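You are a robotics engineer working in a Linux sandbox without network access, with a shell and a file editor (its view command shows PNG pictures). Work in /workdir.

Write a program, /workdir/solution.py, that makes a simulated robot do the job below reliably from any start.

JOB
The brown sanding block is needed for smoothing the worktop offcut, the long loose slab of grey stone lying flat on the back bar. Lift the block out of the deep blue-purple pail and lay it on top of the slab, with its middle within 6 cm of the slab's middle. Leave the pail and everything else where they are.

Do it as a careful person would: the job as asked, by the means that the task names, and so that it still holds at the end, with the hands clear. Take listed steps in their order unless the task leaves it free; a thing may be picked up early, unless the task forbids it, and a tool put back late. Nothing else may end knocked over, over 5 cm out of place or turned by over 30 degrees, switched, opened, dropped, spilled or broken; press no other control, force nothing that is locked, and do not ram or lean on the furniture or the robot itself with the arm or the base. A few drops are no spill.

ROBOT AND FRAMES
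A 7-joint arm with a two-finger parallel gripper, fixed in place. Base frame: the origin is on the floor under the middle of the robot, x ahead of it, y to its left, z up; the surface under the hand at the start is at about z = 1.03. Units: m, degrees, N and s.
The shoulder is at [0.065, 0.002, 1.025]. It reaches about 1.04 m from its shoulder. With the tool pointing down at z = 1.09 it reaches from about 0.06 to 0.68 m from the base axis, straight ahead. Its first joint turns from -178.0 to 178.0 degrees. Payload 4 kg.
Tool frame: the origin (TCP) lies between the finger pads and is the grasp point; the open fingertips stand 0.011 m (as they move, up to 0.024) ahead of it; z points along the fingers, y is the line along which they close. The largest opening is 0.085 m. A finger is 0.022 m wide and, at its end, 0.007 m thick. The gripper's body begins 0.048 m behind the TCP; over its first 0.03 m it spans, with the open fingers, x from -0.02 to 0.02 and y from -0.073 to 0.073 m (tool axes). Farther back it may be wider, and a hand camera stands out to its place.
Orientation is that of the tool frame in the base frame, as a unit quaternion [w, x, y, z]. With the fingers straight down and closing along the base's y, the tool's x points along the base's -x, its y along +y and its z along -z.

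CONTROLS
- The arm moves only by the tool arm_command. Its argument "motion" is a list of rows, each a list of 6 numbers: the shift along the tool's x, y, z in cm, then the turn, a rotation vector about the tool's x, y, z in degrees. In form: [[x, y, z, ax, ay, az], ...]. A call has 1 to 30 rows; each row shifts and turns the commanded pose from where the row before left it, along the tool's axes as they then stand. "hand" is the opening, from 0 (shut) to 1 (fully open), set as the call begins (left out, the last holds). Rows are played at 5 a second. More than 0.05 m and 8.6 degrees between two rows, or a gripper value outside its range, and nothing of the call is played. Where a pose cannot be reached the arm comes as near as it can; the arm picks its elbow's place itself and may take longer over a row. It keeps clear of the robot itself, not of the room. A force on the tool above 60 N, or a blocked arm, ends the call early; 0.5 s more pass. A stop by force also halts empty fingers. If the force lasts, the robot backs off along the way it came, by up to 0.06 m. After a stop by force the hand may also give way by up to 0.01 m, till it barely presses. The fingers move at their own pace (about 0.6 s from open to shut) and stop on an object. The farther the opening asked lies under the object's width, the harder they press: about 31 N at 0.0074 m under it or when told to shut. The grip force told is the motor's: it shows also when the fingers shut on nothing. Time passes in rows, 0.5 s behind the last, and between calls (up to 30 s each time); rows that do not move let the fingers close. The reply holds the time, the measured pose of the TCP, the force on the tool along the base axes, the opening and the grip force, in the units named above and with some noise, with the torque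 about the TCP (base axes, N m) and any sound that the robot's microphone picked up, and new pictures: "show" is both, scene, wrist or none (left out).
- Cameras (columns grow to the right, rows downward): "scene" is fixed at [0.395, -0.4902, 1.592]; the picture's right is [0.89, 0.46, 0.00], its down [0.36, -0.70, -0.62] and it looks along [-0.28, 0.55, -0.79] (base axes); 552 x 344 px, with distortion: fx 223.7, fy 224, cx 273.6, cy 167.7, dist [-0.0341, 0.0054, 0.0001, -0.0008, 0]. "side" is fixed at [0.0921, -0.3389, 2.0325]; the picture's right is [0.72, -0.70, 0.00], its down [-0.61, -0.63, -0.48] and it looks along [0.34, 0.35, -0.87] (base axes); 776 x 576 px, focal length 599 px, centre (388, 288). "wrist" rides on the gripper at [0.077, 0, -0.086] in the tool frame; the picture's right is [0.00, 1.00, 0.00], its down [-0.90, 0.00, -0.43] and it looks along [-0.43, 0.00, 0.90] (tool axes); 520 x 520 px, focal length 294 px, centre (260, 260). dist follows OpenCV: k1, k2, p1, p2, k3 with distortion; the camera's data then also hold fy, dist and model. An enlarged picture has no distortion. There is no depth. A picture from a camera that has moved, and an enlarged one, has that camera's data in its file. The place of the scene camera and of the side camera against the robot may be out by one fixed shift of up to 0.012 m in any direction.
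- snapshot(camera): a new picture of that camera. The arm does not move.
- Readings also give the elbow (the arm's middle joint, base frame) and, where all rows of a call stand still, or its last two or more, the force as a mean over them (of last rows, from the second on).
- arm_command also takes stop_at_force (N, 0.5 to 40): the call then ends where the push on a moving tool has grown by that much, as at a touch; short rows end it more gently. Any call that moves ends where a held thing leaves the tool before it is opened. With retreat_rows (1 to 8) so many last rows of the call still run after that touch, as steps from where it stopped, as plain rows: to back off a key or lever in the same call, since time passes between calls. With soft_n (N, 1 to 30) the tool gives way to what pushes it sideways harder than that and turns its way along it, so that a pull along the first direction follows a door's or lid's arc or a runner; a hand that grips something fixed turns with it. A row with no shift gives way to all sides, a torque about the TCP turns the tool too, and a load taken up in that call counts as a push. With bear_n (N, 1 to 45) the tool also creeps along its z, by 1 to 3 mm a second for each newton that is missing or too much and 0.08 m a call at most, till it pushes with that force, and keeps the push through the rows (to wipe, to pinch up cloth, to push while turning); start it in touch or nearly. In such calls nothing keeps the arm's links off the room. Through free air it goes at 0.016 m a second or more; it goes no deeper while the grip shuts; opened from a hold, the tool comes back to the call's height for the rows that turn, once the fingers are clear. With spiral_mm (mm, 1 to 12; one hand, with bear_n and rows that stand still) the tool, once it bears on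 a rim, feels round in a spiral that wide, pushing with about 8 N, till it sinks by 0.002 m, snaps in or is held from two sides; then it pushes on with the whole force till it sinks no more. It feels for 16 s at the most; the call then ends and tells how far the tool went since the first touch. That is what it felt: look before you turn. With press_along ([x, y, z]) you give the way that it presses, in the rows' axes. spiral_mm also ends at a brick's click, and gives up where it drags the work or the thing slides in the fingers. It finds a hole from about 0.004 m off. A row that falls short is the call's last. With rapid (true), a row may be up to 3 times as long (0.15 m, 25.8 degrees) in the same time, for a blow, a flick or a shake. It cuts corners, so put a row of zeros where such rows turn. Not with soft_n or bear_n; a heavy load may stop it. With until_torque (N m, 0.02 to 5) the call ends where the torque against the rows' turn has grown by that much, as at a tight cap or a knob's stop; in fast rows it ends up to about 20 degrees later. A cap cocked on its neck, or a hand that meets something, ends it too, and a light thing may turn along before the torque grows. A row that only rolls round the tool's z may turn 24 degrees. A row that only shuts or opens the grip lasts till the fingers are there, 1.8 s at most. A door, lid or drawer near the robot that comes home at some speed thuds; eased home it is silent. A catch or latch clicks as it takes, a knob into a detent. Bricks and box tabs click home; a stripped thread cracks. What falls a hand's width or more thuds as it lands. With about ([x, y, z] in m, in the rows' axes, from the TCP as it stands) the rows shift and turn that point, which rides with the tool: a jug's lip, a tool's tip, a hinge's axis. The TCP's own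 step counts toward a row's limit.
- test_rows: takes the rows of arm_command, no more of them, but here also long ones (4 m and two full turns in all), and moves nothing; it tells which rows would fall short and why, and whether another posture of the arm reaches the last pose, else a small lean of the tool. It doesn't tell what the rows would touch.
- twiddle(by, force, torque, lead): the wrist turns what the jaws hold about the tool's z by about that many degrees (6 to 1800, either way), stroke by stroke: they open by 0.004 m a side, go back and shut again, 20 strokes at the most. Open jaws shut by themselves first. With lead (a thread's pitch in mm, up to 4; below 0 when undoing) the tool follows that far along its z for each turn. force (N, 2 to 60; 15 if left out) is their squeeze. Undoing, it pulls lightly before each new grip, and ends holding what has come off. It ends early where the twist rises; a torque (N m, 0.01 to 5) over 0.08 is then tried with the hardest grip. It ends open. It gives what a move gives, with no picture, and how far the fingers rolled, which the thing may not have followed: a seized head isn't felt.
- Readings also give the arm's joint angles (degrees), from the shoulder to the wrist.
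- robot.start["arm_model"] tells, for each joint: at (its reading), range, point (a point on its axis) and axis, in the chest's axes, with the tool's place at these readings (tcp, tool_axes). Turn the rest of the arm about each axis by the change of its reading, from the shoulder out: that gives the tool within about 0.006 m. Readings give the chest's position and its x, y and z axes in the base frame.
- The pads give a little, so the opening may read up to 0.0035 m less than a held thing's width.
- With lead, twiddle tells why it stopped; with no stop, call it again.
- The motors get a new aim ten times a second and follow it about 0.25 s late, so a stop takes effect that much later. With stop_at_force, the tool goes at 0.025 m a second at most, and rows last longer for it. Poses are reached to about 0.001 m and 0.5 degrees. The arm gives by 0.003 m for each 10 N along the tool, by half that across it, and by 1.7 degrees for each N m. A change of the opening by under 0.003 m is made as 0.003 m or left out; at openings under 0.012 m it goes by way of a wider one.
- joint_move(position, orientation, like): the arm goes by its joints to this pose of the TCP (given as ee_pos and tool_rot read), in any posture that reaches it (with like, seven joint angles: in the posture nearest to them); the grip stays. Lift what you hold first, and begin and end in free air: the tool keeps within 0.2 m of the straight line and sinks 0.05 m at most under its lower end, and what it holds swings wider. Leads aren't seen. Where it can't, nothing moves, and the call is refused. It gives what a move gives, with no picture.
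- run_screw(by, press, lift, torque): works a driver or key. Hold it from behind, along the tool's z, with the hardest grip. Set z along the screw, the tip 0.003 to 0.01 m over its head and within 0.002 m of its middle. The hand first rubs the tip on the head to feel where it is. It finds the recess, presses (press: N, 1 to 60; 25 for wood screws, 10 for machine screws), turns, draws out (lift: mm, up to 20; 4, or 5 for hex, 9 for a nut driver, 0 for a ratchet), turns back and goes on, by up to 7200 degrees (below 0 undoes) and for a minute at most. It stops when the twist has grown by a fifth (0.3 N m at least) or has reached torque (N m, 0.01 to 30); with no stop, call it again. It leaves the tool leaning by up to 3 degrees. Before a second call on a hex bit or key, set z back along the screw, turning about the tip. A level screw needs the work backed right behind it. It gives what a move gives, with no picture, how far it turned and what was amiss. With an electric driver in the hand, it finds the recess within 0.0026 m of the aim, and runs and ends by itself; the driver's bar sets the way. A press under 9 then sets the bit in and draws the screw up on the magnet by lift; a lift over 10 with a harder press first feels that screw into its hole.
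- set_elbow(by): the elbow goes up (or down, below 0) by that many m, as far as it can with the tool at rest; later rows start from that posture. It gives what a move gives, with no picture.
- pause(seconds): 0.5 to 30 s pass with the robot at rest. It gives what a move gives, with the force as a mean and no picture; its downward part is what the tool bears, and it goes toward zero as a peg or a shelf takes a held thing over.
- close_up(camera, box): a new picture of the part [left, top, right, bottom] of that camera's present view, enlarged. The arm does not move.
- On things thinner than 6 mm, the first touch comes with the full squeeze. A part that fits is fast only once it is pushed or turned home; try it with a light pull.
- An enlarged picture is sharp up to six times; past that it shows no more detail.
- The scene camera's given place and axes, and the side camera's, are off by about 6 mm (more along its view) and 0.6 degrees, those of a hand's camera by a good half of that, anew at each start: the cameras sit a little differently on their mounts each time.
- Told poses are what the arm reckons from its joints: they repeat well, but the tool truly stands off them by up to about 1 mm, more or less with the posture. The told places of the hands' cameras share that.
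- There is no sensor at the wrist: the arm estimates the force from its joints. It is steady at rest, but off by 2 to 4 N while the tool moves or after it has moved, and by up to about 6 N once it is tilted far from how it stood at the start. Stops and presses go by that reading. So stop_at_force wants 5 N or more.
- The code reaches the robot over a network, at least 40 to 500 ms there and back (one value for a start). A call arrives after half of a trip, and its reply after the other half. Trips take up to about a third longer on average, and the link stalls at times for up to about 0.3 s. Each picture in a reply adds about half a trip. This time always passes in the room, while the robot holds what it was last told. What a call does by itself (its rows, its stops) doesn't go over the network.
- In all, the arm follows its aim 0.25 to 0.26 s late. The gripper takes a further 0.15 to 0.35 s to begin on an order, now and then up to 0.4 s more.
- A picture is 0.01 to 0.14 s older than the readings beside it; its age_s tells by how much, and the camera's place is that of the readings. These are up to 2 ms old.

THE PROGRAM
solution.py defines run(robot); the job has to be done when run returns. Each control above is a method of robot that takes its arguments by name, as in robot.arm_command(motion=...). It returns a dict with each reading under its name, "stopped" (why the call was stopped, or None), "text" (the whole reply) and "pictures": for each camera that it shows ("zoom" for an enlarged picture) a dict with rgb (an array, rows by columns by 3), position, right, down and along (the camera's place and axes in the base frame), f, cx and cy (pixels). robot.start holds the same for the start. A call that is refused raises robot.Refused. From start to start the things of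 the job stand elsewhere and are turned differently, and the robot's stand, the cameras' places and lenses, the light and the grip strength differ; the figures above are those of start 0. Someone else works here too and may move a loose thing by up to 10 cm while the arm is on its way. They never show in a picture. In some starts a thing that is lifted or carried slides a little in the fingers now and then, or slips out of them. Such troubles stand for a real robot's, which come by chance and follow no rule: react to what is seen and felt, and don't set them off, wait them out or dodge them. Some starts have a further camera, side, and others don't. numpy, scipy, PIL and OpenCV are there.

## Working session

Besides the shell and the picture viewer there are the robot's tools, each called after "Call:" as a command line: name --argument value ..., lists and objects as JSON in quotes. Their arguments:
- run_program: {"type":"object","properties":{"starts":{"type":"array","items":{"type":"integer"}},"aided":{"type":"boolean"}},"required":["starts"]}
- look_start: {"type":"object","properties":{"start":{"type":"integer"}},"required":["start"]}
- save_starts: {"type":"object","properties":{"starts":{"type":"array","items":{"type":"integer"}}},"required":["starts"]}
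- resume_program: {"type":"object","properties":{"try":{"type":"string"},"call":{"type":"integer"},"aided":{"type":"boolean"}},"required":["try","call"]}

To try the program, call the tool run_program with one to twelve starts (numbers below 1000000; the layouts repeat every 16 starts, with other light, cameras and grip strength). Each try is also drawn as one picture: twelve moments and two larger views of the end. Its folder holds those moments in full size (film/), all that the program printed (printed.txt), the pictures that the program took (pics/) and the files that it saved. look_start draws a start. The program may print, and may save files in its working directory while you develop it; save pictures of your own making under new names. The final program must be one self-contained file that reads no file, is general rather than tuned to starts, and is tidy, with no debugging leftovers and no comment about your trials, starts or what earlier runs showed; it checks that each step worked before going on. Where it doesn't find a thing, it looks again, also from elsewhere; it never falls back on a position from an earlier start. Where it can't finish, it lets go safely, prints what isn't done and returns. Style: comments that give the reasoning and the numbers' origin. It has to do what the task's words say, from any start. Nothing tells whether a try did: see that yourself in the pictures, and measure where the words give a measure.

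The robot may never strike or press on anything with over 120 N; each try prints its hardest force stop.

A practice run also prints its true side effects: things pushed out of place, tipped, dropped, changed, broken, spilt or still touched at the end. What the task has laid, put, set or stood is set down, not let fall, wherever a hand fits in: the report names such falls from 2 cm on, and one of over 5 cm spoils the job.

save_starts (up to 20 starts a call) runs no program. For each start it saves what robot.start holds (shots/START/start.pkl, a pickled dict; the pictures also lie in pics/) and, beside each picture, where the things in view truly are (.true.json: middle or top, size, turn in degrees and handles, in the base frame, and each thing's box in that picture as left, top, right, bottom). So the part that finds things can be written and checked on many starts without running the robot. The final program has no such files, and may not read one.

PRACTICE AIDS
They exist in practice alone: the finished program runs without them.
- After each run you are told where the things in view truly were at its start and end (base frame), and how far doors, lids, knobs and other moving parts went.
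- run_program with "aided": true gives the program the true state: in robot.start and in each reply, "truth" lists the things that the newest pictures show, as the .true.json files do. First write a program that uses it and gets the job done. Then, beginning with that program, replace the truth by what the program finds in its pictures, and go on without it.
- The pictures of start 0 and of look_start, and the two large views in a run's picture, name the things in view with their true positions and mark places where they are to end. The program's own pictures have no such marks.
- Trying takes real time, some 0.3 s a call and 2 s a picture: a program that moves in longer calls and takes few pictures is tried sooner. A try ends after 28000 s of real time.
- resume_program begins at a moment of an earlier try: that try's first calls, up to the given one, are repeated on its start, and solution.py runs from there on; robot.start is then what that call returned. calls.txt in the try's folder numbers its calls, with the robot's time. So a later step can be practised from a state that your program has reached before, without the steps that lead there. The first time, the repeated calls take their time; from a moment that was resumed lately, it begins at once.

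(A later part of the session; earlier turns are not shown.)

Call:
run_program --starts '[28,29,30,31,32,33,34,35,37,38,39,40]' --aided true

```text
start 28: the program ran to its end; ended at 521 s after 226 calls; force stops 2, the hardest at 68 N; side effects: purple pail was to be left alone; picture: runs/009_start28/film.png
truly, at the start (base frame, m): sanding block middle [0.59, -0.072, 1.049], turned 0.0 degrees; worktop offcut middle [0.682, 0.508, 1.04], turned 1.0 degrees; purple pail middle [0.59, -0.072, 1.12], turned 0.0 degrees
truly, at the end (base frame, m): sanding block middle [0.676, 0.514, 1.065], turned 39.0 degrees; worktop offcut middle [0.682, 0.508, 1.04], turned 1.0 degrees
# found Block([ 0.589 -0.073  1.049] yaw 0 slant 0.0 h 0.03) true ([0.59, -0.072, 1.049], 0.0, 0)
# found Block([ 0.578 -0.101  1.049] yaw 0 slant 0.0 h 0.03) true ([0.58, -0.1, 1.049], 0.0, 0)
# drop rim [0.031 0.11  0.   ] 7 0 [ 0.602 -0.087  1.119] False
# found Block([ 0.573 -0.097  1.049] yaw 1 slant 0.0 h 0.03) true ([0.574, -0.096, 1.049], 1.0, 0)
# found Block([ 0.626 -0.082  1.049] yaw 2 slant 0.0 h 0.03) true ([0.627, -0.082, 1.049], 2.0, 0)
# slide True
# found Block([ 0.626 -0.082  1.049] yaw 2 slant 0.0 h 0.03) true ([0.627, -0.082, 1.049], 2.0, 0)
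# slide True
# found Block([ 0.626 -0.082  1.049] yaw 2 slant 0.0 h 0.03) true ([0.627, -0.082, 1.049], 2.0, 0)
# slide True
# found Block([ 0.625 -0.047  1.049] yaw 1 slant 0.0 h 0.03) true ([0.625, -0.047, 1.049], 1.0, 0)
# found Block([0.682 0.432 1.065] yaw 35 slant 0.0 h 0.03) true ([0.683, 0.433, 1.065], 35.0, 0)
# found Block([0.676 0.513 1.065] yaw 39 slant 0.0 h 0.03) true ([0.676, 0.514, 1.065], 39.0, 0)
Done: the block lies on the slab, 0.2 cm from its middle.

start 29: the program ran to its end; ended at 234 s after 118 calls; force stops 0; side effects: none; picture: runs/009_start29/film.png
truly, at the start (base frame, m): sanding block middle [0.49, -0.208, 1.049], turned 0.0 degrees; worktop offcut middle [0.509, 0.443, 1.04], turned -172.0 degrees; purple pail middle [0.49, -0.208, 1.12], turned 0.0 degrees
truly, at the end (base frame, m): sanding block middle [0.508, 0.441, 1.065], turned 45.0 degrees; worktop offcut middle [0.509, 0.443, 1.04], turned -172.0 degrees
# found Block([ 0.488 -0.206  1.049] yaw 0 slant 0.0 h 0.03) true ([0.49, -0.208, 1.049], 0.0, 0)
# drop gap [0.012 0.172 0.   ] 18 0 [ 0.5   -0.035  1.282] True
# found Block([ 0.5   -0.034  1.045] yaw 18 slant 0.0 h 0.03) true ([0.503, -0.035, 1.045], 18.0, 0)
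# slide True
# found Block([ 0.571 -0.033  1.045] yaw 19 slant 0.0 h 0.03) true ([0.573, -0.033, 1.045], 18.0, 0)
# found Block([0.455 0.307 1.065] yaw 37 slant 0.0 h 0.03) true ([0.457, 0.309, 1.065], 36.0, 0)
# found Block([0.506 0.439 1.065] yaw 45 slant 0.0 h 0.03) true ([0.508, 0.441, 1.065], 45.0, 0)
Done: the block lies on the slab, 0.2 cm from its middle.

start 30: the program ran to its end; ended at 308 s after 137 calls; force stops 0; side effects: none; picture: runs/009_start30/film.png
truly, at the start (base frame, m): sanding block middle [0.54, -0.246, 1.049], turned 0.0 degrees; worktop offcut middle [0.501, 0.329, 1.04], turned -6.0 degrees; purple pail middle [0.54, -0.246, 1.12], turned 0.0 degrees
truly, at the end (base frame, m): sanding block middle [0.501, 0.327, 1.065], turned 37.0 degrees; worktop offcut middle [0.501, 0.329, 1.04], turned -6.0 degrees
# found Block([ 0.544 -0.248  1.049] yaw -1 slant 0.0 h 0.03) true ([0.54, -0.246, 1.049], 0.0, 0)
# drop gap [-0.039  0.2    0.   ] 25 0 [ 0.508 -0.048  1.283] True
# found Block([ 0.514 -0.05   1.065] yaw 25 slant 0.0 h 0.03) true ([0.509, -0.05, 1.065], 25.0, 0)
# found Block([ 0.514 -0.05   1.065] yaw 25 slant 0.0 h 0.03) true ([0.509, -0.05, 1.065], 25.0, 0)
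# found Block([0.547 0.065 1.065] yaw 86 slant 0.0 h 0.03) true ([0.542, 0.064, 1.065], 87.0, 0)
# found Block([0.535 0.13  1.065] yaw 71 slant 0.0 h 0.03) true ([0.531, 0.129, 1.065], 72.0, 0)
# found Block([0.505 0.328 1.065] yaw 36 slant 0.0 h 0.03) true ([0.501, 0.327, 1.065], 37.0, 0)
Done: the block lies on the slab, 0.0 cm from its middle.

start 31: the program ran to its end; ended at 235 s after 108 calls; force stops 0; side effects: none; picture: runs/009_start31/film.png
truly, at the start (base frame, m): sanding block middle [0.54, -0.214, 1.049], turned 0.0 degrees; worktop offcut middle [0.58, 0.386, 1.04], turned 0.0 degrees
truly, at the end (base frame, m): 
# found Block([ 0.544 -0.211  1.049] yaw -0 slant 0.0 h 0.03) true ([0.54, -0.214, 1.049], 0.0, 0)
# found Block([ 0.56  -0.26   1.049] yaw 1 slant 0.0 h 0.03) true ([0.555, -0.263, 1.049], 1.0, 0)
# slide True
# found Block([ 0.573 -0.211  1.049] yaw 7 slant 0.0 h 0.03) true ([0.569, -0.214, 1.049], 7.0, 0)
# drop in [-0.057 -0.047  0.   ] 30 0 [ 0.461 -0.262  1.283] True
# found Block([ 0.581 -0.234  1.049] yaw -10 slant 0.0 h 0.03) true ([0.577, -0.237, 1.049], 170.0, 180)
# found Block([0.583 0.389 1.065] yaw 37 slant 0.0 h 0.03) true ([0.584, 0.386, 1.105], -143.0, 177)
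Done: the block lies on the slab, 0.2 cm from its middle.

start 32: the program ran to its end; ended at 473 s after 229 calls; force stops 0; side effects: none; picture: runs/009_start32/film.png
truly, at the start (base frame, m): sanding block middle [0.459, -0.33, 1.049], turned 0.0 degrees; worktop offcut middle [0.504, 0.295, 1.04], turned 3.0 degrees
truly, at the end (base frame, m): sanding block middle [0.501, 0.292, 1.065], turned -146.0 degrees; worktop offcut middle [0.504, 0.295, 1.04], turned 3.0 degrees
# found Block([ 0.457 -0.326  1.049] yaw 1 slant 0.0 h 0.03) true ([0.459, -0.33, 1.049], 0.0, 0)
# found Block([ 0.438 -0.369  1.049] yaw -1 slant 0.0 h 0.03) true ([0.439, -0.372, 1.049], -1.0, 0)
# slide True
# found Block([ 0.442 -0.35   1.049] yaw -2 slant 0.0 h 0.03) true ([0.444, -0.353, 1.049], -2.0, 0)
# found Block([ 0.442 -0.349  1.049] yaw -1 slant 0.0 h 0.03) true ([0.444, -0.353, 1.049], -2.0, 0)
# drop edge [0.021 0.254 0.   ] 5 -58 [ 0.502 -0.074  1.342] True
# found Block([ 0.455 -0.01   1.081] yaw 88 slant 0.0 h 0.062) true ([0.458, -0.012, 1.081], 87.0, 90)
# found Block([ 0.455 -0.01   1.081] yaw -92 slant 0.0 h 0.062) true ([0.458, -0.012, 1.081], 87.0, 90)
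# found Block([ 0.455 -0.01   1.074] yaw 89 slant 7.6 h 0.062) true ([0.454, -0.012, 1.081], 88.0, 90)
# found Block([0.509 0.268 1.065] yaw 31 slant 0.0 h 0.03) true ([0.512, 0.269, 1.065], -149.0, 180)
# found Block([0.497 0.291 1.065] yaw 34 slant 0.0 h 0.03) true ([0.501, 0.292, 1.065], -146.0, 180)
Done: the block lies on the slab, 0.5 cm from its middle.

start 33: the program ran to its end; ended at 174 s after 92 calls; force stops 0; side effects: none; picture: runs/009_start33/film.png
truly, at the start (base frame, m): sanding block middle [0.49, -0.2, 1.049], turned 0.0 degrees; worktop offcut middle [0.501, 0.374, 1.04], turned -6.0 degrees; purple pail middle [0.49, -0.2, 1.12], turned 0.0 degrees; tape roll middle [0.71, -0.14, 1.056], turned 0.0 degrees
truly, at the end (base frame, m): sanding block middle [0.502, 0.375, 1.065], turned 40.0 degrees; worktop offcut middle [0.501, 0.374, 1.04], turned -6.0 degrees
# found Block([ 0.494 -0.2    1.049] yaw -0 slant 0.0 h 0.03) true ([0.49, -0.2, 1.049], 0.0, 0)
# drop gap [0.006 0.177 0.   ] 40 0 [ 0.488 -0.023  1.281] True
# found Block([0.485 0.072 1.065] yaw -44 slant 0.0 h 0.03) true ([0.481, 0.071, 1.065], -44.0, 180)
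# found Block([0.493 0.178 1.065] yaw -15 slant 0.0 h 0.03) true ([0.489, 0.176, 1.065], -15.0, 180)
# found Block([0.506 0.376 1.065] yaw 40 slant 0.0 h 0.03) true ([0.502, 0.375, 1.065], 40.0, 180)
Done: the block lies on the slab, 0.1 cm from its middle.

start 34: the program ran to its end; ended at 261 s after 156 calls; force stops 0; side effects: none; picture: runs/009_start34/film.png
truly, at the start (base frame, m): sanding block middle [0.54, -0.089, 1.049], turned 0.0 degrees; worktop offcut middle [0.556, 0.549, 1.04], turned -171.0 degrees
truly, at the end (base frame, m): sanding block middle [0.556, 0.532, 1.065], turned 46.0 degrees; worktop offcut middle [0.556, 0.549, 1.04], turned -171.0 degrees
# found Block([ 0.538 -0.087  1.049] yaw -0 slant 0.0 h 0.03) true ([0.54, -0.089, 1.049], 0.0, 0)
# drop rim [-0.016  0.148  0.   ] -46 0 [0.523 0.062 1.282] True
# found Block([0.517 0.097 1.045] yaw -70 slant 0.0 h 0.03) true ([0.519, 0.095, 1.06], 111.0, 15)
# found Block([0.548 0.236 1.065] yaw 25 slant 0.0 h 0.03) true ([0.55, 0.235, 1.065], 25.0, 0)
# found Block([0.617 0.196 1.065] yaw 26 slant 0.0 h 0.03) true ([0.619, 0.195, 1.065], 26.0, 0)
# found Block([0.609 0.239 1.065] yaw 29 slant 0.0 h 0.03) true ([0.611, 0.239, 1.065], 29.0, 0)
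# found Block([0.554 0.531 1.065] yaw 46 slant 0.0 h 0.03) true ([0.556, 0.532, 1.065], 46.0, 0)
Done: the block lies on the slab, 2.1 cm from its middle.

start 35: the program ran to its end; ended at 137 s after 71 calls; force stops 0; side effects: none; picture: runs/009_start35/film.png
truly, at the start (base frame, m): sanding block middle [0.54, -0.163, 1.049], turned 0.0 degrees; worktop offcut middle [0.599, 0.526, 1.04], turned 3.0 degrees; purple pail middle [0.54, -0.163, 1.12], turned 0.0 degrees; tape roll middle [0.76, -0.103, 1.056], turned 0.0 degrees
truly, at the end (base frame, m): sanding block middle [0.6, 0.53, 1.065], turned 44.0 degrees; worktop offcut middle [0.599, 0.526, 1.04], turned 3.0 degrees
# found Block([ 0.542 -0.161  1.049] yaw 0 slant 0.0 h 0.03) true ([0.54, -0.163, 1.049], 0.0, 0)
# drop edge [0.047 0.21  0.   ] -1 57 [0.59  0.047 1.341] False
# found Block([0.586 0.145 1.065] yaw 6 slant 0.0 h 0.03) true ([0.585, 0.143, 1.065], 6.0, 0)
# found Block([0.6   0.532 1.065] yaw 44 slant 0.0 h 0.03) true ([0.6, 0.53, 1.065], 44.0, 0)
Done: the block lies on the slab, 0.1 cm from its middle.

start 37: the program ran to its end; ended at 147 s after 68 calls; force stops 0; side effects: none; picture: runs/009_start37/film.png
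truly, at the start (base frame, m): sanding block middle [0.49, -0.147, 1.049], turned 0.0 degrees; worktop offcut middle [0.53, 0.453, 1.04], turned 0.0 degrees; purple pail middle [0.49, -0.147, 1.12], turned 0.0 degrees
truly, at the end (base frame, m): 
# found Block([ 0.496 -0.145  1.049] yaw -0 slant 0.0 h 0.03) true ([0.49, -0.147, 1.049], 0.0, 0)
# drop inedge [ 0.016 -0.003  0.   ] -18 -54 [ 0.514 -0.149  1.333] True
# found Block([ 0.487 -0.172  1.049] yaw 21 slant 0.0 h 0.03) true ([0.481, -0.174, 1.049], 21.0, 180)
# found Block([0.531 0.453 1.065] yaw 43 slant 0.0 h 0.03) true ([0.53, 0.448, 1.094], 44.0, 177)
Done: the block lies on the slab, 0.4 cm from its middle.

start 38: the program ran to its end; ended at 197 s after 97 calls; force stops 0; side effects: none; picture: runs/009_start38/film.png
truly, at the start (base frame, m): sanding block middle [0.59, -0.064, 1.049], turned 0.0 degrees; worktop offcut middle [0.548, 0.703, 1.04], turned -175.0 degrees; purple pail middle [0.59, -0.064, 1.12], turned 0.0 degrees
truly, at the end (base frame, m): sanding block middle [0.547, 0.691, 1.065], turned 55.0 degrees; worktop offcut middle [0.548, 0.703, 1.04], turned -175.0 degrees
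# found Block([ 0.585 -0.06   1.049] yaw -0 slant 0.0 h 0.03) true ([0.59, -0.064, 1.049], 0.0, 0)
# drop in [ 0.027 -0.038  0.   ] -18 0 [ 0.613 -0.098  1.283] True
# found Block([ 0.618 -0.069  1.049] yaw -31 slant 0.0 h 0.03) true ([0.623, -0.073, 1.049], -31.0, 0)
# found Block([0.552 0.546 1.065] yaw 48 slant 0.0 h 0.03) true ([0.558, 0.549, 1.065], 48.0, 0)
# found Block([0.54  0.687 1.065] yaw 55 slant 0.0 h 0.03) true ([0.547, 0.691, 1.065], 55.0, 0)
Done: the block lies on the slab, 0.4 cm from its middle.

start 39: the program ran to its end; ended at 390 s after 227 calls; force stops 0; side effects: none; picture: runs/009_start39/film.png
truly, at the start (base frame, m): sanding block middle [0.54, -0.167, 1.049], turned 0.0 degrees; worktop offcut middle [0.607, 0.478, 1.04], turned -3.0 degrees; purple pail middle [0.54, -0.167, 1.12], turned 0.0 degrees; tape roll middle [0.76, -0.107, 1.056], turned 0.0 degrees
truly, at the end (base frame, m): sanding block middle [0.609, 0.479, 1.065], turned 42.0 degrees; worktop offcut middle [0.607, 0.478, 1.04], turned -3.0 degrees
# found Block([ 0.546 -0.164  1.049] yaw -1 slant 0.0 h 0.03) true ([0.54, -0.167, 1.049], 0.0, 0)
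# drop in [-0.059 -0.044  0.   ] -1 0 [ 0.473 -0.211  1.282] True
# found Block([ 0.573 -0.205  1.056] yaw -81 slant 9.8 h 0.062) true ([0.563, -0.206, 1.065], -80.0, 90)
# found Block([0.594 0.282 1.069] yaw -9 slant 13.8 h 0.062) true ([0.588, 0.271, 1.081], -9.0, 90)
# found Block([0.596 0.29  1.068] yaw -8 slant 14.9 h 0.062) true ([0.589, 0.278, 1.081], -8.0, 90)
# found Block([0.547 0.402 1.065] yaw 20 slant 0.0 h 0.03) true ([0.545, 0.397, 1.065], 21.0, 0)
# found Block([0.612 0.486 1.065] yaw 40 slant 0.0 h 0.03) true ([0.611, 0.481, 1.065], 40.0, 0)
# found Block([0.606 0.363 1.065] yaw 34 slant 0.0 h 0.03) true ([0.604, 0.359, 1.065], 34.0, 0)
# found Block([0.61  0.483 1.065] yaw 42 slant 0.0 h 0.03) true ([0.609, 0.479, 1.065], 42.0, 0)
Done: the block lies on the slab, 0.3 cm from its middle.

start 40: the program ran to its end; ended at 401 s after 193 calls; force stops 0; side effects: none; picture: runs/009_start40/film.png
truly, at the start (base frame, m): sanding block middle [0.59, -0.183, 1.049], turned 0.0 degrees; worktop offcut middle [0.59, 0.553, 1.04], turned -13.0 degrees; purple pail middle [0.59, -0.183, 1.12], turned 0.0 degrees
truly, at the end (base frame, m): sanding block middle [0.591, 0.552, 1.065], turned -134.0 degrees; worktop offcut middle [0.59, 0.553, 1.04], turned -13.0 degrees
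# found Block([ 0.592 -0.185  1.049] yaw -0 slant 0.0 h 0.03) true ([0.59, -0.183, 1.049], 0.0, 0)
# found Block([ 0.578 -0.138  1.049] yaw 1 slant 0.0 h 0.03) true ([0.577, -0.135, 1.049], 1.0, 0)
# slide True
# found Block([ 0.588 -0.17   1.049] yaw -1 slant 0.0 h 0.03) true ([0.586, -0.168, 1.049], -1.0, 0)
# drop gap [0.022 0.179 0.   ] -56 0 [ 0.612 -0.005  1.282] True
# found Block([0.757 0.143 1.045] yaw -94 slant 0.0 h 0.03) true ([0.753, 0.144, 1.045], -94.0, 180)
# slide True
# found Block([0.684 0.025 1.045] yaw 85 slant 0.0 h 0.03) true ([0.681, 0.026, 1.045], -94.0, 180)
# found Block([0.682 0.029 1.045] yaw 84 slant 0.0 h 0.03) true ([0.679, 0.031, 1.045], -95.0, 180)
# found Block([0.554 0.394 1.065] yaw 39 slant 0.0 h 0.03) true ([0.551, 0.394, 1.065], -141.0, 180)
# found Block([0.594 0.552 1.065] yaw 46 slant 0.0 h 0.03) true ([0.591, 0.552, 1.065], -134.0, 180)
Done: the block lies on the slab, 0.1 cm from its middle.
```

```bash
cd /workdir && grep -v -E "find_pail|find_block|find_slab" runs/009_start28/spy.txt | cut -c1-260 | sed -n 1,175p | grep -v "joint_move" | grep -v -E "^[0-9]+ snapshot *$" | cut -c1-230 | head -150
```

```text
1 arm_command 5 {'hand': 1.0} t 1.8 [0.3686, -0.0775, 1.3302] [   7  -11   14   68    6   98 -171] F [1.2, -0.7, -2.9] gap 0.0851 0.1 
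3 snapshot block [0.59, -0.072, 1.049] 0.0 0 offcut [0.682, 0.508, 1.04] 1.0 0 pail [0.59, -0.072, 1.12] 0.0 0
5 snapshot block [0.59, -0.072, 1.049] 0.0 0 offcut [0.682, 0.508, 1.04] 1.0 0
7 snapshot block [0.59, -0.072, 1.049] 0.0 0 offcut [0.682, 0.508, 1.04] 1.0 0
8 arm_command 23 {} t 24.6 [0.3334, -0.128, 1.4279] [ 45 -16  29  50  31 111 -20] F [0.8, 0.5, -0.5] gap 0.0851 0.0 
9 snapshot block [0.59, -0.072, 1.049] 0.0 0 offcut [0.682, 0.508, 1.04] 1.0 0 pail [0.59, -0.072, 1.12] 0.0 0
11 snapshot block [0.59, -0.072, 1.049] 0.0 0 offcut [0.682, 0.508, 1.04] 1.0 0 pail [0.59, -0.072, 1.12] 0.0 0
12 arm_command 3 {} t 35.9 [0.5246, -0.0918, 1.2999] [-7  8  7 56 -2 91  2] F [0.0, 0.0, -1.3] gap 0.0851 0.0 
13 snapshot block [0.59, -0.072, 1.049] 0.0 0 offcut [0.682, 0.508, 1.04] 1.0 0 pail [0.59, -0.072, 1.12] 0.0 0
   settled -> Block([ 0.589 -0.073  1.049] yaw 0 slant 0.0 h 0.03) (0.0s)
# found Block([ 0.589 -0.073  1.049] yaw 0 slant 0.0 h 0.03) true ([0.59, -0.072, 1.049], 0.0, 0)
   plan_grasp -> Grasp(Pose([ 0.577 -0.073  1.057] z [ 0.105  0.    -0.995] x [0.995 0.001 0.105]) gap 0.085 merit 0.0588 sound True load Block([0.011 0.    0.009] yaw 0 slant 174.0 h 0.03)) (0.1s)
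14 arm_command 4 {'hand': 1.0} t 39.0 [0.5771, -0.0717, 1.2711] [ -7  27   5  30  -4 111  10] F [1.3, -0.3, -0.8] gap 0.0851 0.1 
15 arm_command 1 {'stop_at_force': 8} t 40.0 [0.576, -0.0723, 1.2713] [ -7  27   5  30  -4 110  10] F [1.2, -0.8, -1.7] gap 0.0851 0.1 
16 snapshot block [0.59, -0.072, 1.049] 0.0 0 offcut [0.682, 0.508, 1.04] 1.0 0 pail [0.59, -0.072, 1.12] 0.0 0
   follow_block -> Block([ 0.589 -0.073  1.049] yaw -0 slant 0.0 h 0.03) (0.0s)
17 arm_command 8 {'stop_at_force': 8} t 47.9 [0.5772, -0.0726, 1.1119] [-6 25  4 63 -3 86 10] F [-0.3, -0.3, -0.8] gap 0.0851 0.0 
18 snapshot block [0.58, -0.1, 1.049] 0.0 0 offcut [0.682, 0.508, 1.04] 1.0 0 pail [0.59, -0.072, 1.12] 0.0 0
   follow_block -> None (0.0s)
   approach -> None (0.1s)
   pick -> False (0.1s)
19 arm_command 14 {} t 52.3 [0.5157, -0.0637, 1.3] [-4  6  5 58 -1 90  1] F [0.7, -0.9, -1.9] gap 0.0851 0.2 
20 arm_command 1 {'hand': 1.0} t 53.4 [0.5158, -0.0637, 1.2998] [-4  6  5 58 -1 90  1] F [0.7, -0.8, -1.9] gap 0.0851 0.1 
22 snapshot block [0.58, -0.1, 1.049] 0.0 0 offcut [0.682, 0.508, 1.04] 1.0 0 pail [0.59, -0.072, 1.12] 0.0 0
24 snapshot block [0.58, -0.1, 1.049] 0.0 0 offcut [0.682, 0.508, 1.04] 1.0 0
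26 snapshot block [0.58, -0.1, 1.049] 0.0 0 offcut [0.682, 0.508, 1.04] 1.0 0
27 arm_command 23 {} t 68.8 [0.3285, -0.1274, 1.4291] [ 47 -16  28  50  33 112 -21] F [1.0, -0.7, -0.7] gap 0.0851 0.0 
28 snapshot block [0.58, -0.1, 1.049] 0.0 0 offcut [0.682, 0.508, 1.04] 1.0 0 pail [0.59, -0.072, 1.12] 0.0 0
30 snapshot block [0.58, -0.1, 1.049] 0.0 0 offcut [0.682, 0.508, 1.04] 1.0 0 pail [0.59, -0.072, 1.12] 0.0 0
31 arm_command 3 {} t 80.7 [0.5128, -0.1157, 1.2991] [-8  7  9 57 -2 91  2] F [0.9, -0.1, -2.2] gap 0.0851 0.0 
32 snapshot block [0.58, -0.1, 1.049] 0.0 0 offcut [0.682, 0.508, 1.04] 1.0 0 pail [0.59, -0.072, 1.12] 0.0 0
   settled -> Block([ 0.578 -0.101  1.049] yaw 0 slant 0.0 h 0.03) (0.0s)
# found Block([ 0.578 -0.101  1.049] yaw 0 slant 0.0 h 0.03) true ([0.58, -0.1, 1.049], 0.0, 0)
   plan_grasp -> Grasp(Pose([ 0.603 -0.101  1.058] z [ 0.309  0.001 -0.951] x [0.951 0.003 0.309]) gap 0.074 merit 0.0278 sound True load Block([-0.027 -0.     0.001] yaw -0 slant 162.0 h 0.03)) (0.2s)
33 arm_command 5 {'hand': 0.8705882352941176} t 84.0 [0.6002, -0.0841, 1.2735] [-10  26   2  33  -4 104  10] F [-0.6, -0.1, -1.4] gap 0.0738 0.1 
34 arm_command 1 {'stop_at_force': 8} t 85.1 [0.5991, -0.0849, 1.2726] [-10  26   2  34  -4 103  10] F [-0.2, -1.2, -1.4] gap 0.0738 0.1 
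35 snapshot block [0.58, -0.1, 1.049] 0.0 0 offcut [0.682, 0.508, 1.04] 1.0 0 pail [0.59, -0.072, 1.12] 0.0 0
   follow_block -> Block([ 0.58  -0.101  1.049] yaw 0 slant 0.0 h 0.03) (0.0s)
36 arm_command 8 {'stop_at_force': 8} t 93.1 [0.5985, -0.0886, 1.1136] [-11  19   1  74  -4  69  12] F [1.4, -0.4, -1.2] gap 0.0745 0.1 
37 snapshot block [0.58, -0.1, 1.049] 0.0 0 offcut [0.682, 0.508, 1.04] 1.0 0 pail [0.59, -0.072, 1.12] 0.0 0
   follow_block -> Block([ 0.58  -0.101  1.049] yaw 0 slant 0.0 h 0.03) (0.0s)
38 arm_command 1 {'stop_at_force': 8} t 95.6 [0.6061, -0.1007, 1.0927] [-12  21   1  75  -5  67  15] F [0.4, -0.2, -1.2] gap 0.0738 0.1 
   approach -> Pose([ 0.606 -0.101  1.058] z [ 0.309  0.002 -0.951] x [0.951 0.006 0.309]) (0.1s)
39 arm_command 9 {'stop_at_force': 7} t 98.3 [0.6051, -0.1008, 1.0579] [-12  22   1  80  -5  61  15] F [-0.1, -1.0, -1.1] gap 0.0738 0.1 
40 arm_command 1 {'hand': 0.0} t 100.3 [0.605, -0.1007, 1.0586] [-12  22   1  80  -5  61  15] F [-0.3, -1.2, -0.9] gap 0.0619 43.5 
   pick -> True (0.1s)
41 arm_command 13 {} t 102.5 [0.6017, -0.0868, 1.1192] [-11  20   1  72  -4  72  13] F [0.3, -1.3, -1.8] gap 0.0109 0.1 STOP stopped in row 5: the held thing left the tool; the commanded pose is now t
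# drop rim [0.031 0.11  0.   ] 7 0 [ 0.602 -0.087  1.119] False
42 arm_command 1 {'hand': 1.0} t 104.4 [0.6017, -0.0867, 1.1192] [-11  20   1  72  -4  72  13] F [0.6, -1.0, -2.7] gap 0.0847 0.1 
43 pause 0 {} t 106.3 [0.6017, -0.0867, 1.1192] [-11  20   1  72  -4  72  13] F [0.6, -0.9, -2.7] gap 0.0847 0.1 
44 arm_command 13 {} t 109.8 [0.541, -0.0762, 1.2999] [-7 10  3 53 -1 92  1] F [1.0, -1.3, -2.0] gap 0.0847 0.0 
45 arm_command 1 {'hand': 1.0} t 110.9 [0.5411, -0.0762, 1.2999] [-7 10  3 53 -1 92  1] F [1.0, -1.3, -2.0] gap 0.0847 0.1 
47 snapshot block [0.574, -0.096, 1.049] 1.0 0 offcut [0.682, 0.508, 1.04] 1.0 0 pail [0.59, -0.072, 1.12] 0.0 0
49 snapshot block [0.574, -0.096, 1.049] 1.0 0 offcut [0.682, 0.508, 1.04] 1.0 0
51 snapshot block [0.574, -0.096, 1.049] 1.0 0 offcut [0.682, 0.508, 1.04] 1.0 0
52 arm_command 23 {} t 127.0 [0.3318, -0.1271, 1.429] [ 46 -16  29  50  32 112 -20] F [2.4, 0.7, -1.5] gap 0.0847 0.1 
53 snapshot block [0.574, -0.096, 1.049] 1.0 0 offcut [0.682, 0.508, 1.04] 1.0 0 pail [0.59, -0.072, 1.12] 0.0 0
55 snapshot block [0.574, -0.096, 1.049] 1.0 0 offcut [0.682, 0.508, 1.04] 1.0 0 pail [0.59, -0.072, 1.12] 0.0 0
56 arm_command 3 {} t 140.2 [0.5084, -0.1123, 1.2999] [-8  7  8 57 -1 91  1] F [0.0, -0.8, -1.9] gap 0.0847 0.0 
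57 snapshot block [0.574, -0.096, 1.049] 1.0 0 offcut [0.682, 0.508, 1.04] 1.0 0 pail [0.59, -0.072, 1.12] 0.0 0
   settled -> Block([ 0.573 -0.097  1.049] yaw 1 slant 0.0 h 0.03) (0.0s)
# found Block([ 0.573 -0.097  1.049] yaw 1 slant 0.0 h 0.03) true ([0.574, -0.096, 1.049], 1.0, 0)
   plan_grasp -> Grasp(Pose([ 0.598 -0.096  1.058] z [ 0.309  0.008 -0.951] x [0.951 0.025 0.309]) gap 0.074 merit 0.0313 sound True load Block([-0.027 -0.     0.001] yaw 0 slant 162.0 h 0.03)) (0.2s)
58 arm_command 5 {'hand': 0.8705882352941176} t 145.3 [0.5978, -0.0794, 1.2734] [-10  25   2  34  -5 103  11] F [-0.6, -0.4, -1.4] gap 0.0738 0.1 
59 arm_command 1 {'stop_at_force': 8} t 146.4 [0.5977, -0.0795, 1.2739] [-10  26   2  33  -5 104  11] F [0.7, 0.1, -1.5] gap 0.0738 0.0 
60 snapshot block [0.574, -0.096, 1.049] 1.0 0 offcut [0.682, 0.508, 1.04] 1.0 0 pail [0.59, -0.072, 1.12] 0.0 0
   follow_block -> Block([ 0.575 -0.097  1.049] yaw 1 slant 0.0 h 0.03) (0.0s)
61 arm_command 8 {'stop_at_force': 8} t 154.3 [0.5978, -0.0851, 1.1122] [-10  19   1  74  -5  70  14] F [-0.1, 0.6, -1.2] gap 0.0738 0.1 
62 snapshot block [0.574, -0.096, 1.049] 1.0 0 offcut [0.682, 0.508, 1.04] 1.0 0 pail [0.59, -0.072, 1.12] 0.0 0
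   follow_block -> Block([ 0.575 -0.097  1.049] yaw 2 slant 0.0 h 0.03) (0.0s)
63 arm_command 1 {'stop_at_force': 8} t 156.8 [0.5997, -0.0956, 1.0931] [-12  20   2  77  -6  66  16] F [0.9, 0.2, -0.3] gap 0.0738 0.1 
   approach -> Pose([ 0.6   -0.096  1.058] z [ 0.309  0.009 -0.951] x [0.951 0.028 0.309]) (0.1s)
64 arm_command 9 {'stop_at_force': 7} t 159.4 [0.6014, -0.096, 1.0578] [-12  21   1  82  -6  60  17] F [0.1, 1.0, -0.7] gap 0.0738 0.1 
65 arm_command 1 {'hand': 0.0} t 161.4 [0.6015, -0.0963, 1.059] [-12  21   1  81  -6  61  16] F [0.9, 0.1, -0.8] gap 0.0619 43.6 
   pick -> True (0.1s)
   plan_rest -> Pose([0.655 0.382 1.074] z [ 0.26   0.167 -0.951] x [0.801 0.513 0.309]) (0.0s)
66 arm_command 12 {} t 164.8 [0.6056, -0.0815, 1.2738] [-10  27   2  30  -5 105  11] F [0.5, -0.3, -2.7] gap 0.0626 43.6 
67 snapshot block [0.606, -0.08, 1.216] -3.0 72 offcut [0.682, 0.508, 1.04] 1.0 0 pail [0.59, -0.072, 1.12] 0.0 0
   follow_block -> Block([ 0.607 -0.079  1.244] yaw 24 slant 87.5 h 0.03) (0.1s)
   plan_rest -> Pose([0.594 0.188 1.16 ] z [ 0.323  0.114 -0.94 ] x [0.886 0.312 0.342]) (0.0s)
68 arm_command 4 {} t 166.8 [0.6052, -0.0812, 1.3037] [-11  35  -7   9   2 118   9] F [0.1, -1.1, -2.9] gap 0.0626 43.8 
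69 snapshot block [0.606, -0.079, 1.245] -3.0 72 offcut [0.682, 0.508, 1.04] 1.0 0 pail [0.59, -0.072, 1.12] 0.0 0
   follow_block -> Block([ 0.61  -0.081  1.288] yaw 87 slant 89.6 h 0.03) (0.1s)
   plan_rest -> Pose([0.594 0.188 1.16 ] z [ 0.323  0.114 -0.94 ] x [0.886 0.312 0.342]) (0.0s)
70 arm_command 17 {} t 171.9 [0.5915, 0.1902, 1.1676] [ 14  20 -11  63   8  76  -5] F [-1.4, 1.6, 18.4] gap 0.0623 43.9 
71 snapshot block [0.594, 0.19, 1.11] 21.0 74 offcut [0.682, 0.508, 1.04] 1.0 0 pail [0.6, 0.075, 1.166] 24.0 85
   follow_block -> Block([0.567 0.18  1.168] yaw -162 slant 175.7 h 0.03) (0.4s)
   plan_rest -> Pose([0.594 0.188 1.16 ] z [ 0.323  0.114 -0.94 ] x [0.886 0.312 0.342]) (0.0s)
72 arm_command 6 {} t 174.4 [0.5962, 0.1926, 1.148] [ 13  19 -11  71   7  68  -4] F [-0.8, -1.8, 2.8] gap 0.0619 44.4 STOP stopped in row 4: the force on the tool passed its limit at 60 N (the readi
73 snapshot block [0.597, 0.192, 1.109] 25.0 70 offcut [0.682, 0.508, 1.04] 1.0 0 pail [0.6, 0.075, 1.166] 24.0 85
   follow_block -> Block([0.573 0.183 1.156] yaw -161 slant 155.6 h 0.03) (0.2s)
   plan_rest -> Pose([0.594 0.188 1.16 ] z [ 0.323  0.114 -0.94 ] x [0.886 0.312 0.342]) (0.0s)
74 arm_command 4 {} t 177.0 [0.5964, 0.1926, 1.1462] [ 13  19 -11  71   7  67  -4] F [2.6, 3.0, 48.5] gap 0.0619 44.1 
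75 snapshot block [0.597, 0.191, 1.109] 25.0 68 offcut [0.682, 0.508, 1.04] 1.0 0 pail [0.6, 0.074, 1.166] 24.0 85
   follow_block -> Block([0.574 0.182 1.156] yaw -162 slant 159.6 h 0.03) (0.1s)
   plan_rest -> Pose([0.594 0.188 1.16 ] z [ 0.323  0.114 -0.94 ] x [0.886 0.312 0.342]) (0.0s)
76 arm_command 4 {} t 179.0 [0.5982, 0.1932, 1.1451] [ 14  19 -11  71   7  67  -5] F [1.0, -0.2, 2.9] gap 0.0619 43.8 STOP stopped in row 3: the force on the tool passed its limit at 68 N (the readi
77 snapshot block [0.599, 0.192, 1.11] 26.0 68 offcut [0.682, 0.508, 1.04] 1.0 0 pail [0.599, 0.074, 1.166] 24.0 85
   follow_block -> Block([0.576 0.183 1.16 ] yaw -161 slant 166.1 h 0.03) (0.0s)
   plan_rest -> Pose([0.594 0.188 1.16 ] z [ 0.323  0.114 -0.94 ] x [0.886 0.312 0.342]) (0.0s)
78 arm_command 4 {} t 181.9 [0.5991, 0.1944, 1.1444] [ 14  19 -11  71   8  66  -5] F [0.9, 0.0, 2.0] gap 0.0619 44.0 STOP stopped in row 4: the arm was blocked (hand on something outside); the comm
79 snapshot block [0.6, 0.193, 1.11] 28.0 68 offcut [0.682, 0.508, 1.04] 1.0 0 pail [0.599, 0.074, 1.166] 24.0 85
   follow_block -> Block([0.578 0.181 1.161] yaw -160 slant 175.8 h 0.03) (0.0s)
   plan_rest -> Pose([0.594 0.188 1.16 ] z [ 0.323  0.114 -0.94 ] x [0.886 0.312 0.342]) (0.0s)
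80 arm_command 4 {} t 184.8 [0.5983, 0.1946, 1.144] [ 14  19 -11  71   8  66  -5] F [1.4, -0.2, 2.6] gap 0.0619 43.8 STOP stopped in row 4: the arm was blocked (hand on something outside); the comm
81 snapshot block [0.6, 0.192, 1.11] 28.0 68 offcut [0.682, 0.508, 1.04] 1.0 0 pail [0.599, 0.073, 1.166] 23.0 85
   follow_block -> Block([0.577 0.182 1.165] yaw -160 slant 171.4 h 0.03) (0.0s)
82 arm_command 27 {'stop_at_force': 8} t 206.6 [0.6011, -0.0829, 1.1234] [-14  20  -4  71  -3  72  12] F [0.7, -0.2, 0.0] gap 0.0619 43.7 STOP stopped in row 26: the force on the tool changed by as much as was asked; t
   carry -> Block([-0.014  0.005 -0.029] yaw -180 slant 16.4 h 0.03) (1.3s)
83 arm_command 30 {'stop_at_force': 6} t 208.2 [0.601, -0.0827, 1.1233] [-14  20  -4  71  -3  72  12] F [0.9, -0.2, -0.7] gap 0.0619 43.8 STOP stopped in row 4: the force on the tool changed by as much as was asked; th
84 arm_command 30 {'stop_at_force': 6} t 209.9 [0.6009, -0.0826, 1.1233] [-14  20  -4  71  -3  72  12] F [0.8, 0.0, -0.8] gap 0.0619 44.3 STOP stopped in row 4: the force on the tool changed by as much as was asked; th
   lower -> True (0.0s)
85 arm_command 1 {'hand': 0.8705882352941176} t 211.4 [0.601, -0.0827, 1.1231] [-14  20  -4  71  -3  72  12] F [1.1, 0.0, -1.7] gap 0.0749 0.1 
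   lay -> False (1.3s)
86 arm_command 12 {} t 214.7 [0.5397, -0.0736, 1.2998] [-10  10  -2  53   0  92   0] F [1.7, -0.9, -1.1] gap 0.0749 0.2 
87 arm_command 1 {'hand': 1.0} t 216.2 [0.54, -0.0735, 1.2997] [-10  10  -2  53   0  92   0] F [1.5, -0.8, -1.2] gap 0.0851 0.1 
89 snapshot block [0.627, -0.082, 1.049] 2.0 0 offcut [0.682, 0.508, 1.04] 1.0 0 pail [0.623, -0.043, 1.12] 22.0 0
91 snapshot block [0.627, -0.082, 1.049] 2.0 0 offcut [0.682, 0.508, 1.04] 1.0 0
93 snapshot block [0.627, -0.082, 1.049] 2.0 0 offcut [0.682, 0.508, 1.04] 1.0 0
94 arm_command 23 {} t 233.2 [0.3294, -0.1266, 1.4306] [ 46 -16  28  50  33 112 -21] F [2.0, -0.5, -1.0] gap 0.0851 0.1 
95 snapshot block [0.627, -0.082, 1.049] 2.0 0 offcut [0.682, 0.508, 1.04] 1.0 0
97 snapshot block [0.627, -0.082, 1.049] 2.0 0 offcut [0.682, 0.508, 1.04] 1.0 0 pail [0.623, -0.043, 1.12] 22.0 0
98 arm_command 3 {} t 245.8 [0.5612, -0.1008, 1.3001] [-7 14  7 48 -3 93  2] F [1.3, -0.9, -1.9] gap 0.0851 0.1 
99 snapshot block [0.627, -0.082, 1.049] 2.0 0 offcut [0.682, 0.508, 1.04] 1.0 0 pail [0.623, -0.043, 1.12] 22.0 0
   settled -> Block([ 0.626 -0.082  1.049] yaw 2 slant 0.0 h 0.03) (0.0s)
# found Block([ 0.626 -0.082  1.049] yaw 2 slant 0.0 h 0.03) true ([0.627, -0.082, 1.049], 2.0, 0)
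   plan_grasp -> None (0.2s)
   plan_press -> Pose([ 0.622 -0.073  1.086] z [ 0.156 -0.393 -0.906] x [ 0.335 -0.842  0.423]) (0.2s)
   plan_slide -> [0.   0.02 0.  ] (0.1s)
100 arm_command 14 {'hand': 0.0} t 251.3 [0.6218, -0.0727, 1.2812] [ 11  31  15  27  16 105 -62] F [0.5, -0.9, -0.6] gap 0.0 33.2 
101 arm_command 1 {'stop_at_force': 8} t 252.4 [0.6218, -0.0726, 1.2809] [ 11  31  15  28  16 105 -61] F [0.5, 0.4, -0.7] gap 0.0 33.1 
102 snapshot block [0.627, -0.082, 1.049] 2.0 0 offcut [0.682, 0.508, 1.04] 1.0 0 pail [0.623, -0.043, 1.12] 22.0 0
   follow_block -> None (0.0s)
   approach -> None (0.1s)
   slide -> True (0.3s)
# slide True
103 arm_command 15 {} t 256.9 [0.5608, -0.0638, 1.3002] [-6 13  3 50 -1 92  1] F [0.9, -1.0, -1.3] gap 0.0 32.8 
104 arm_command 1 {'hand': 1.0} t 258.8 [0.5608, -0.0639, 1.3005] [-6 13  3 50 -1 92  1] F [1.0, -1.1, -1.4] gap 0.0851 0.0 
106 snapshot block [0.627, -0.082, 1.049] 2.0 0 offcut [0.682, 0.508, 1.04] 1.0 0 pail [0.623, -0.043, 1.12] 22.0 0
108 snapshot block [0.627, -0.082, 1.049] 2.0 0 offcut [0.682, 0.508, 1.04] 1.0 0
110 snapshot block [0.627, -0.082, 1.049] 2.0 0 offcut [0.682, 0.508, 1.04] 1.0 0
111 arm_command 23 {} t 274.2 [0.3357, -0.127, 1.4275] [ 44 -16  29  50  30 110 -20] F [2.1, -0.9, -1.5] gap 0.0851 0.0 
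112 snapshot block [0.627, -0.082, 1.049] 2.0 0 offcut [0.682, 0.508, 1.04] 1.0 0 pail [0.623, -0.043, 1.12] 22.0 0
114 snapshot block [0.627, -0.082, 1.049] 2.0 0 offcut [0.682, 0.508, 1.04] 1.0 0 pail [0.623, -0.043, 1.12] 22.0 0
115 arm_command 3 {} t 286.2 [0.5609, -0.1003, 1.2999] [-10  14   3  48  -1  93   1] F [1.0, 0.3, -1.4] gap 0.0851 0.1 
116 snapshot block [0.627, -0.082, 1.049] 2.0 0 offcut [0.682, 0.508, 1.04] 1.0 0 pail [0.623, -0.043, 1.12] 22.0 0
   settled -> Block([ 0.626 -0.082  1.049] yaw 2 slant 0.0 h 0.03) (0.0s)
# found Block([ 0.626 -0.082  1.049] yaw 2 slant 0.0 h 0.03) true ([0.627, -0.082, 1.049], 2.0, 0)
   plan_grasp -> None (0.1s)
   plan_press -> Pose([ 0.622 -0.073  1.086] z [ 0.156 -0.393 -0.906] x [ 0.335 -0.842  0.423]) (0.2s)
```

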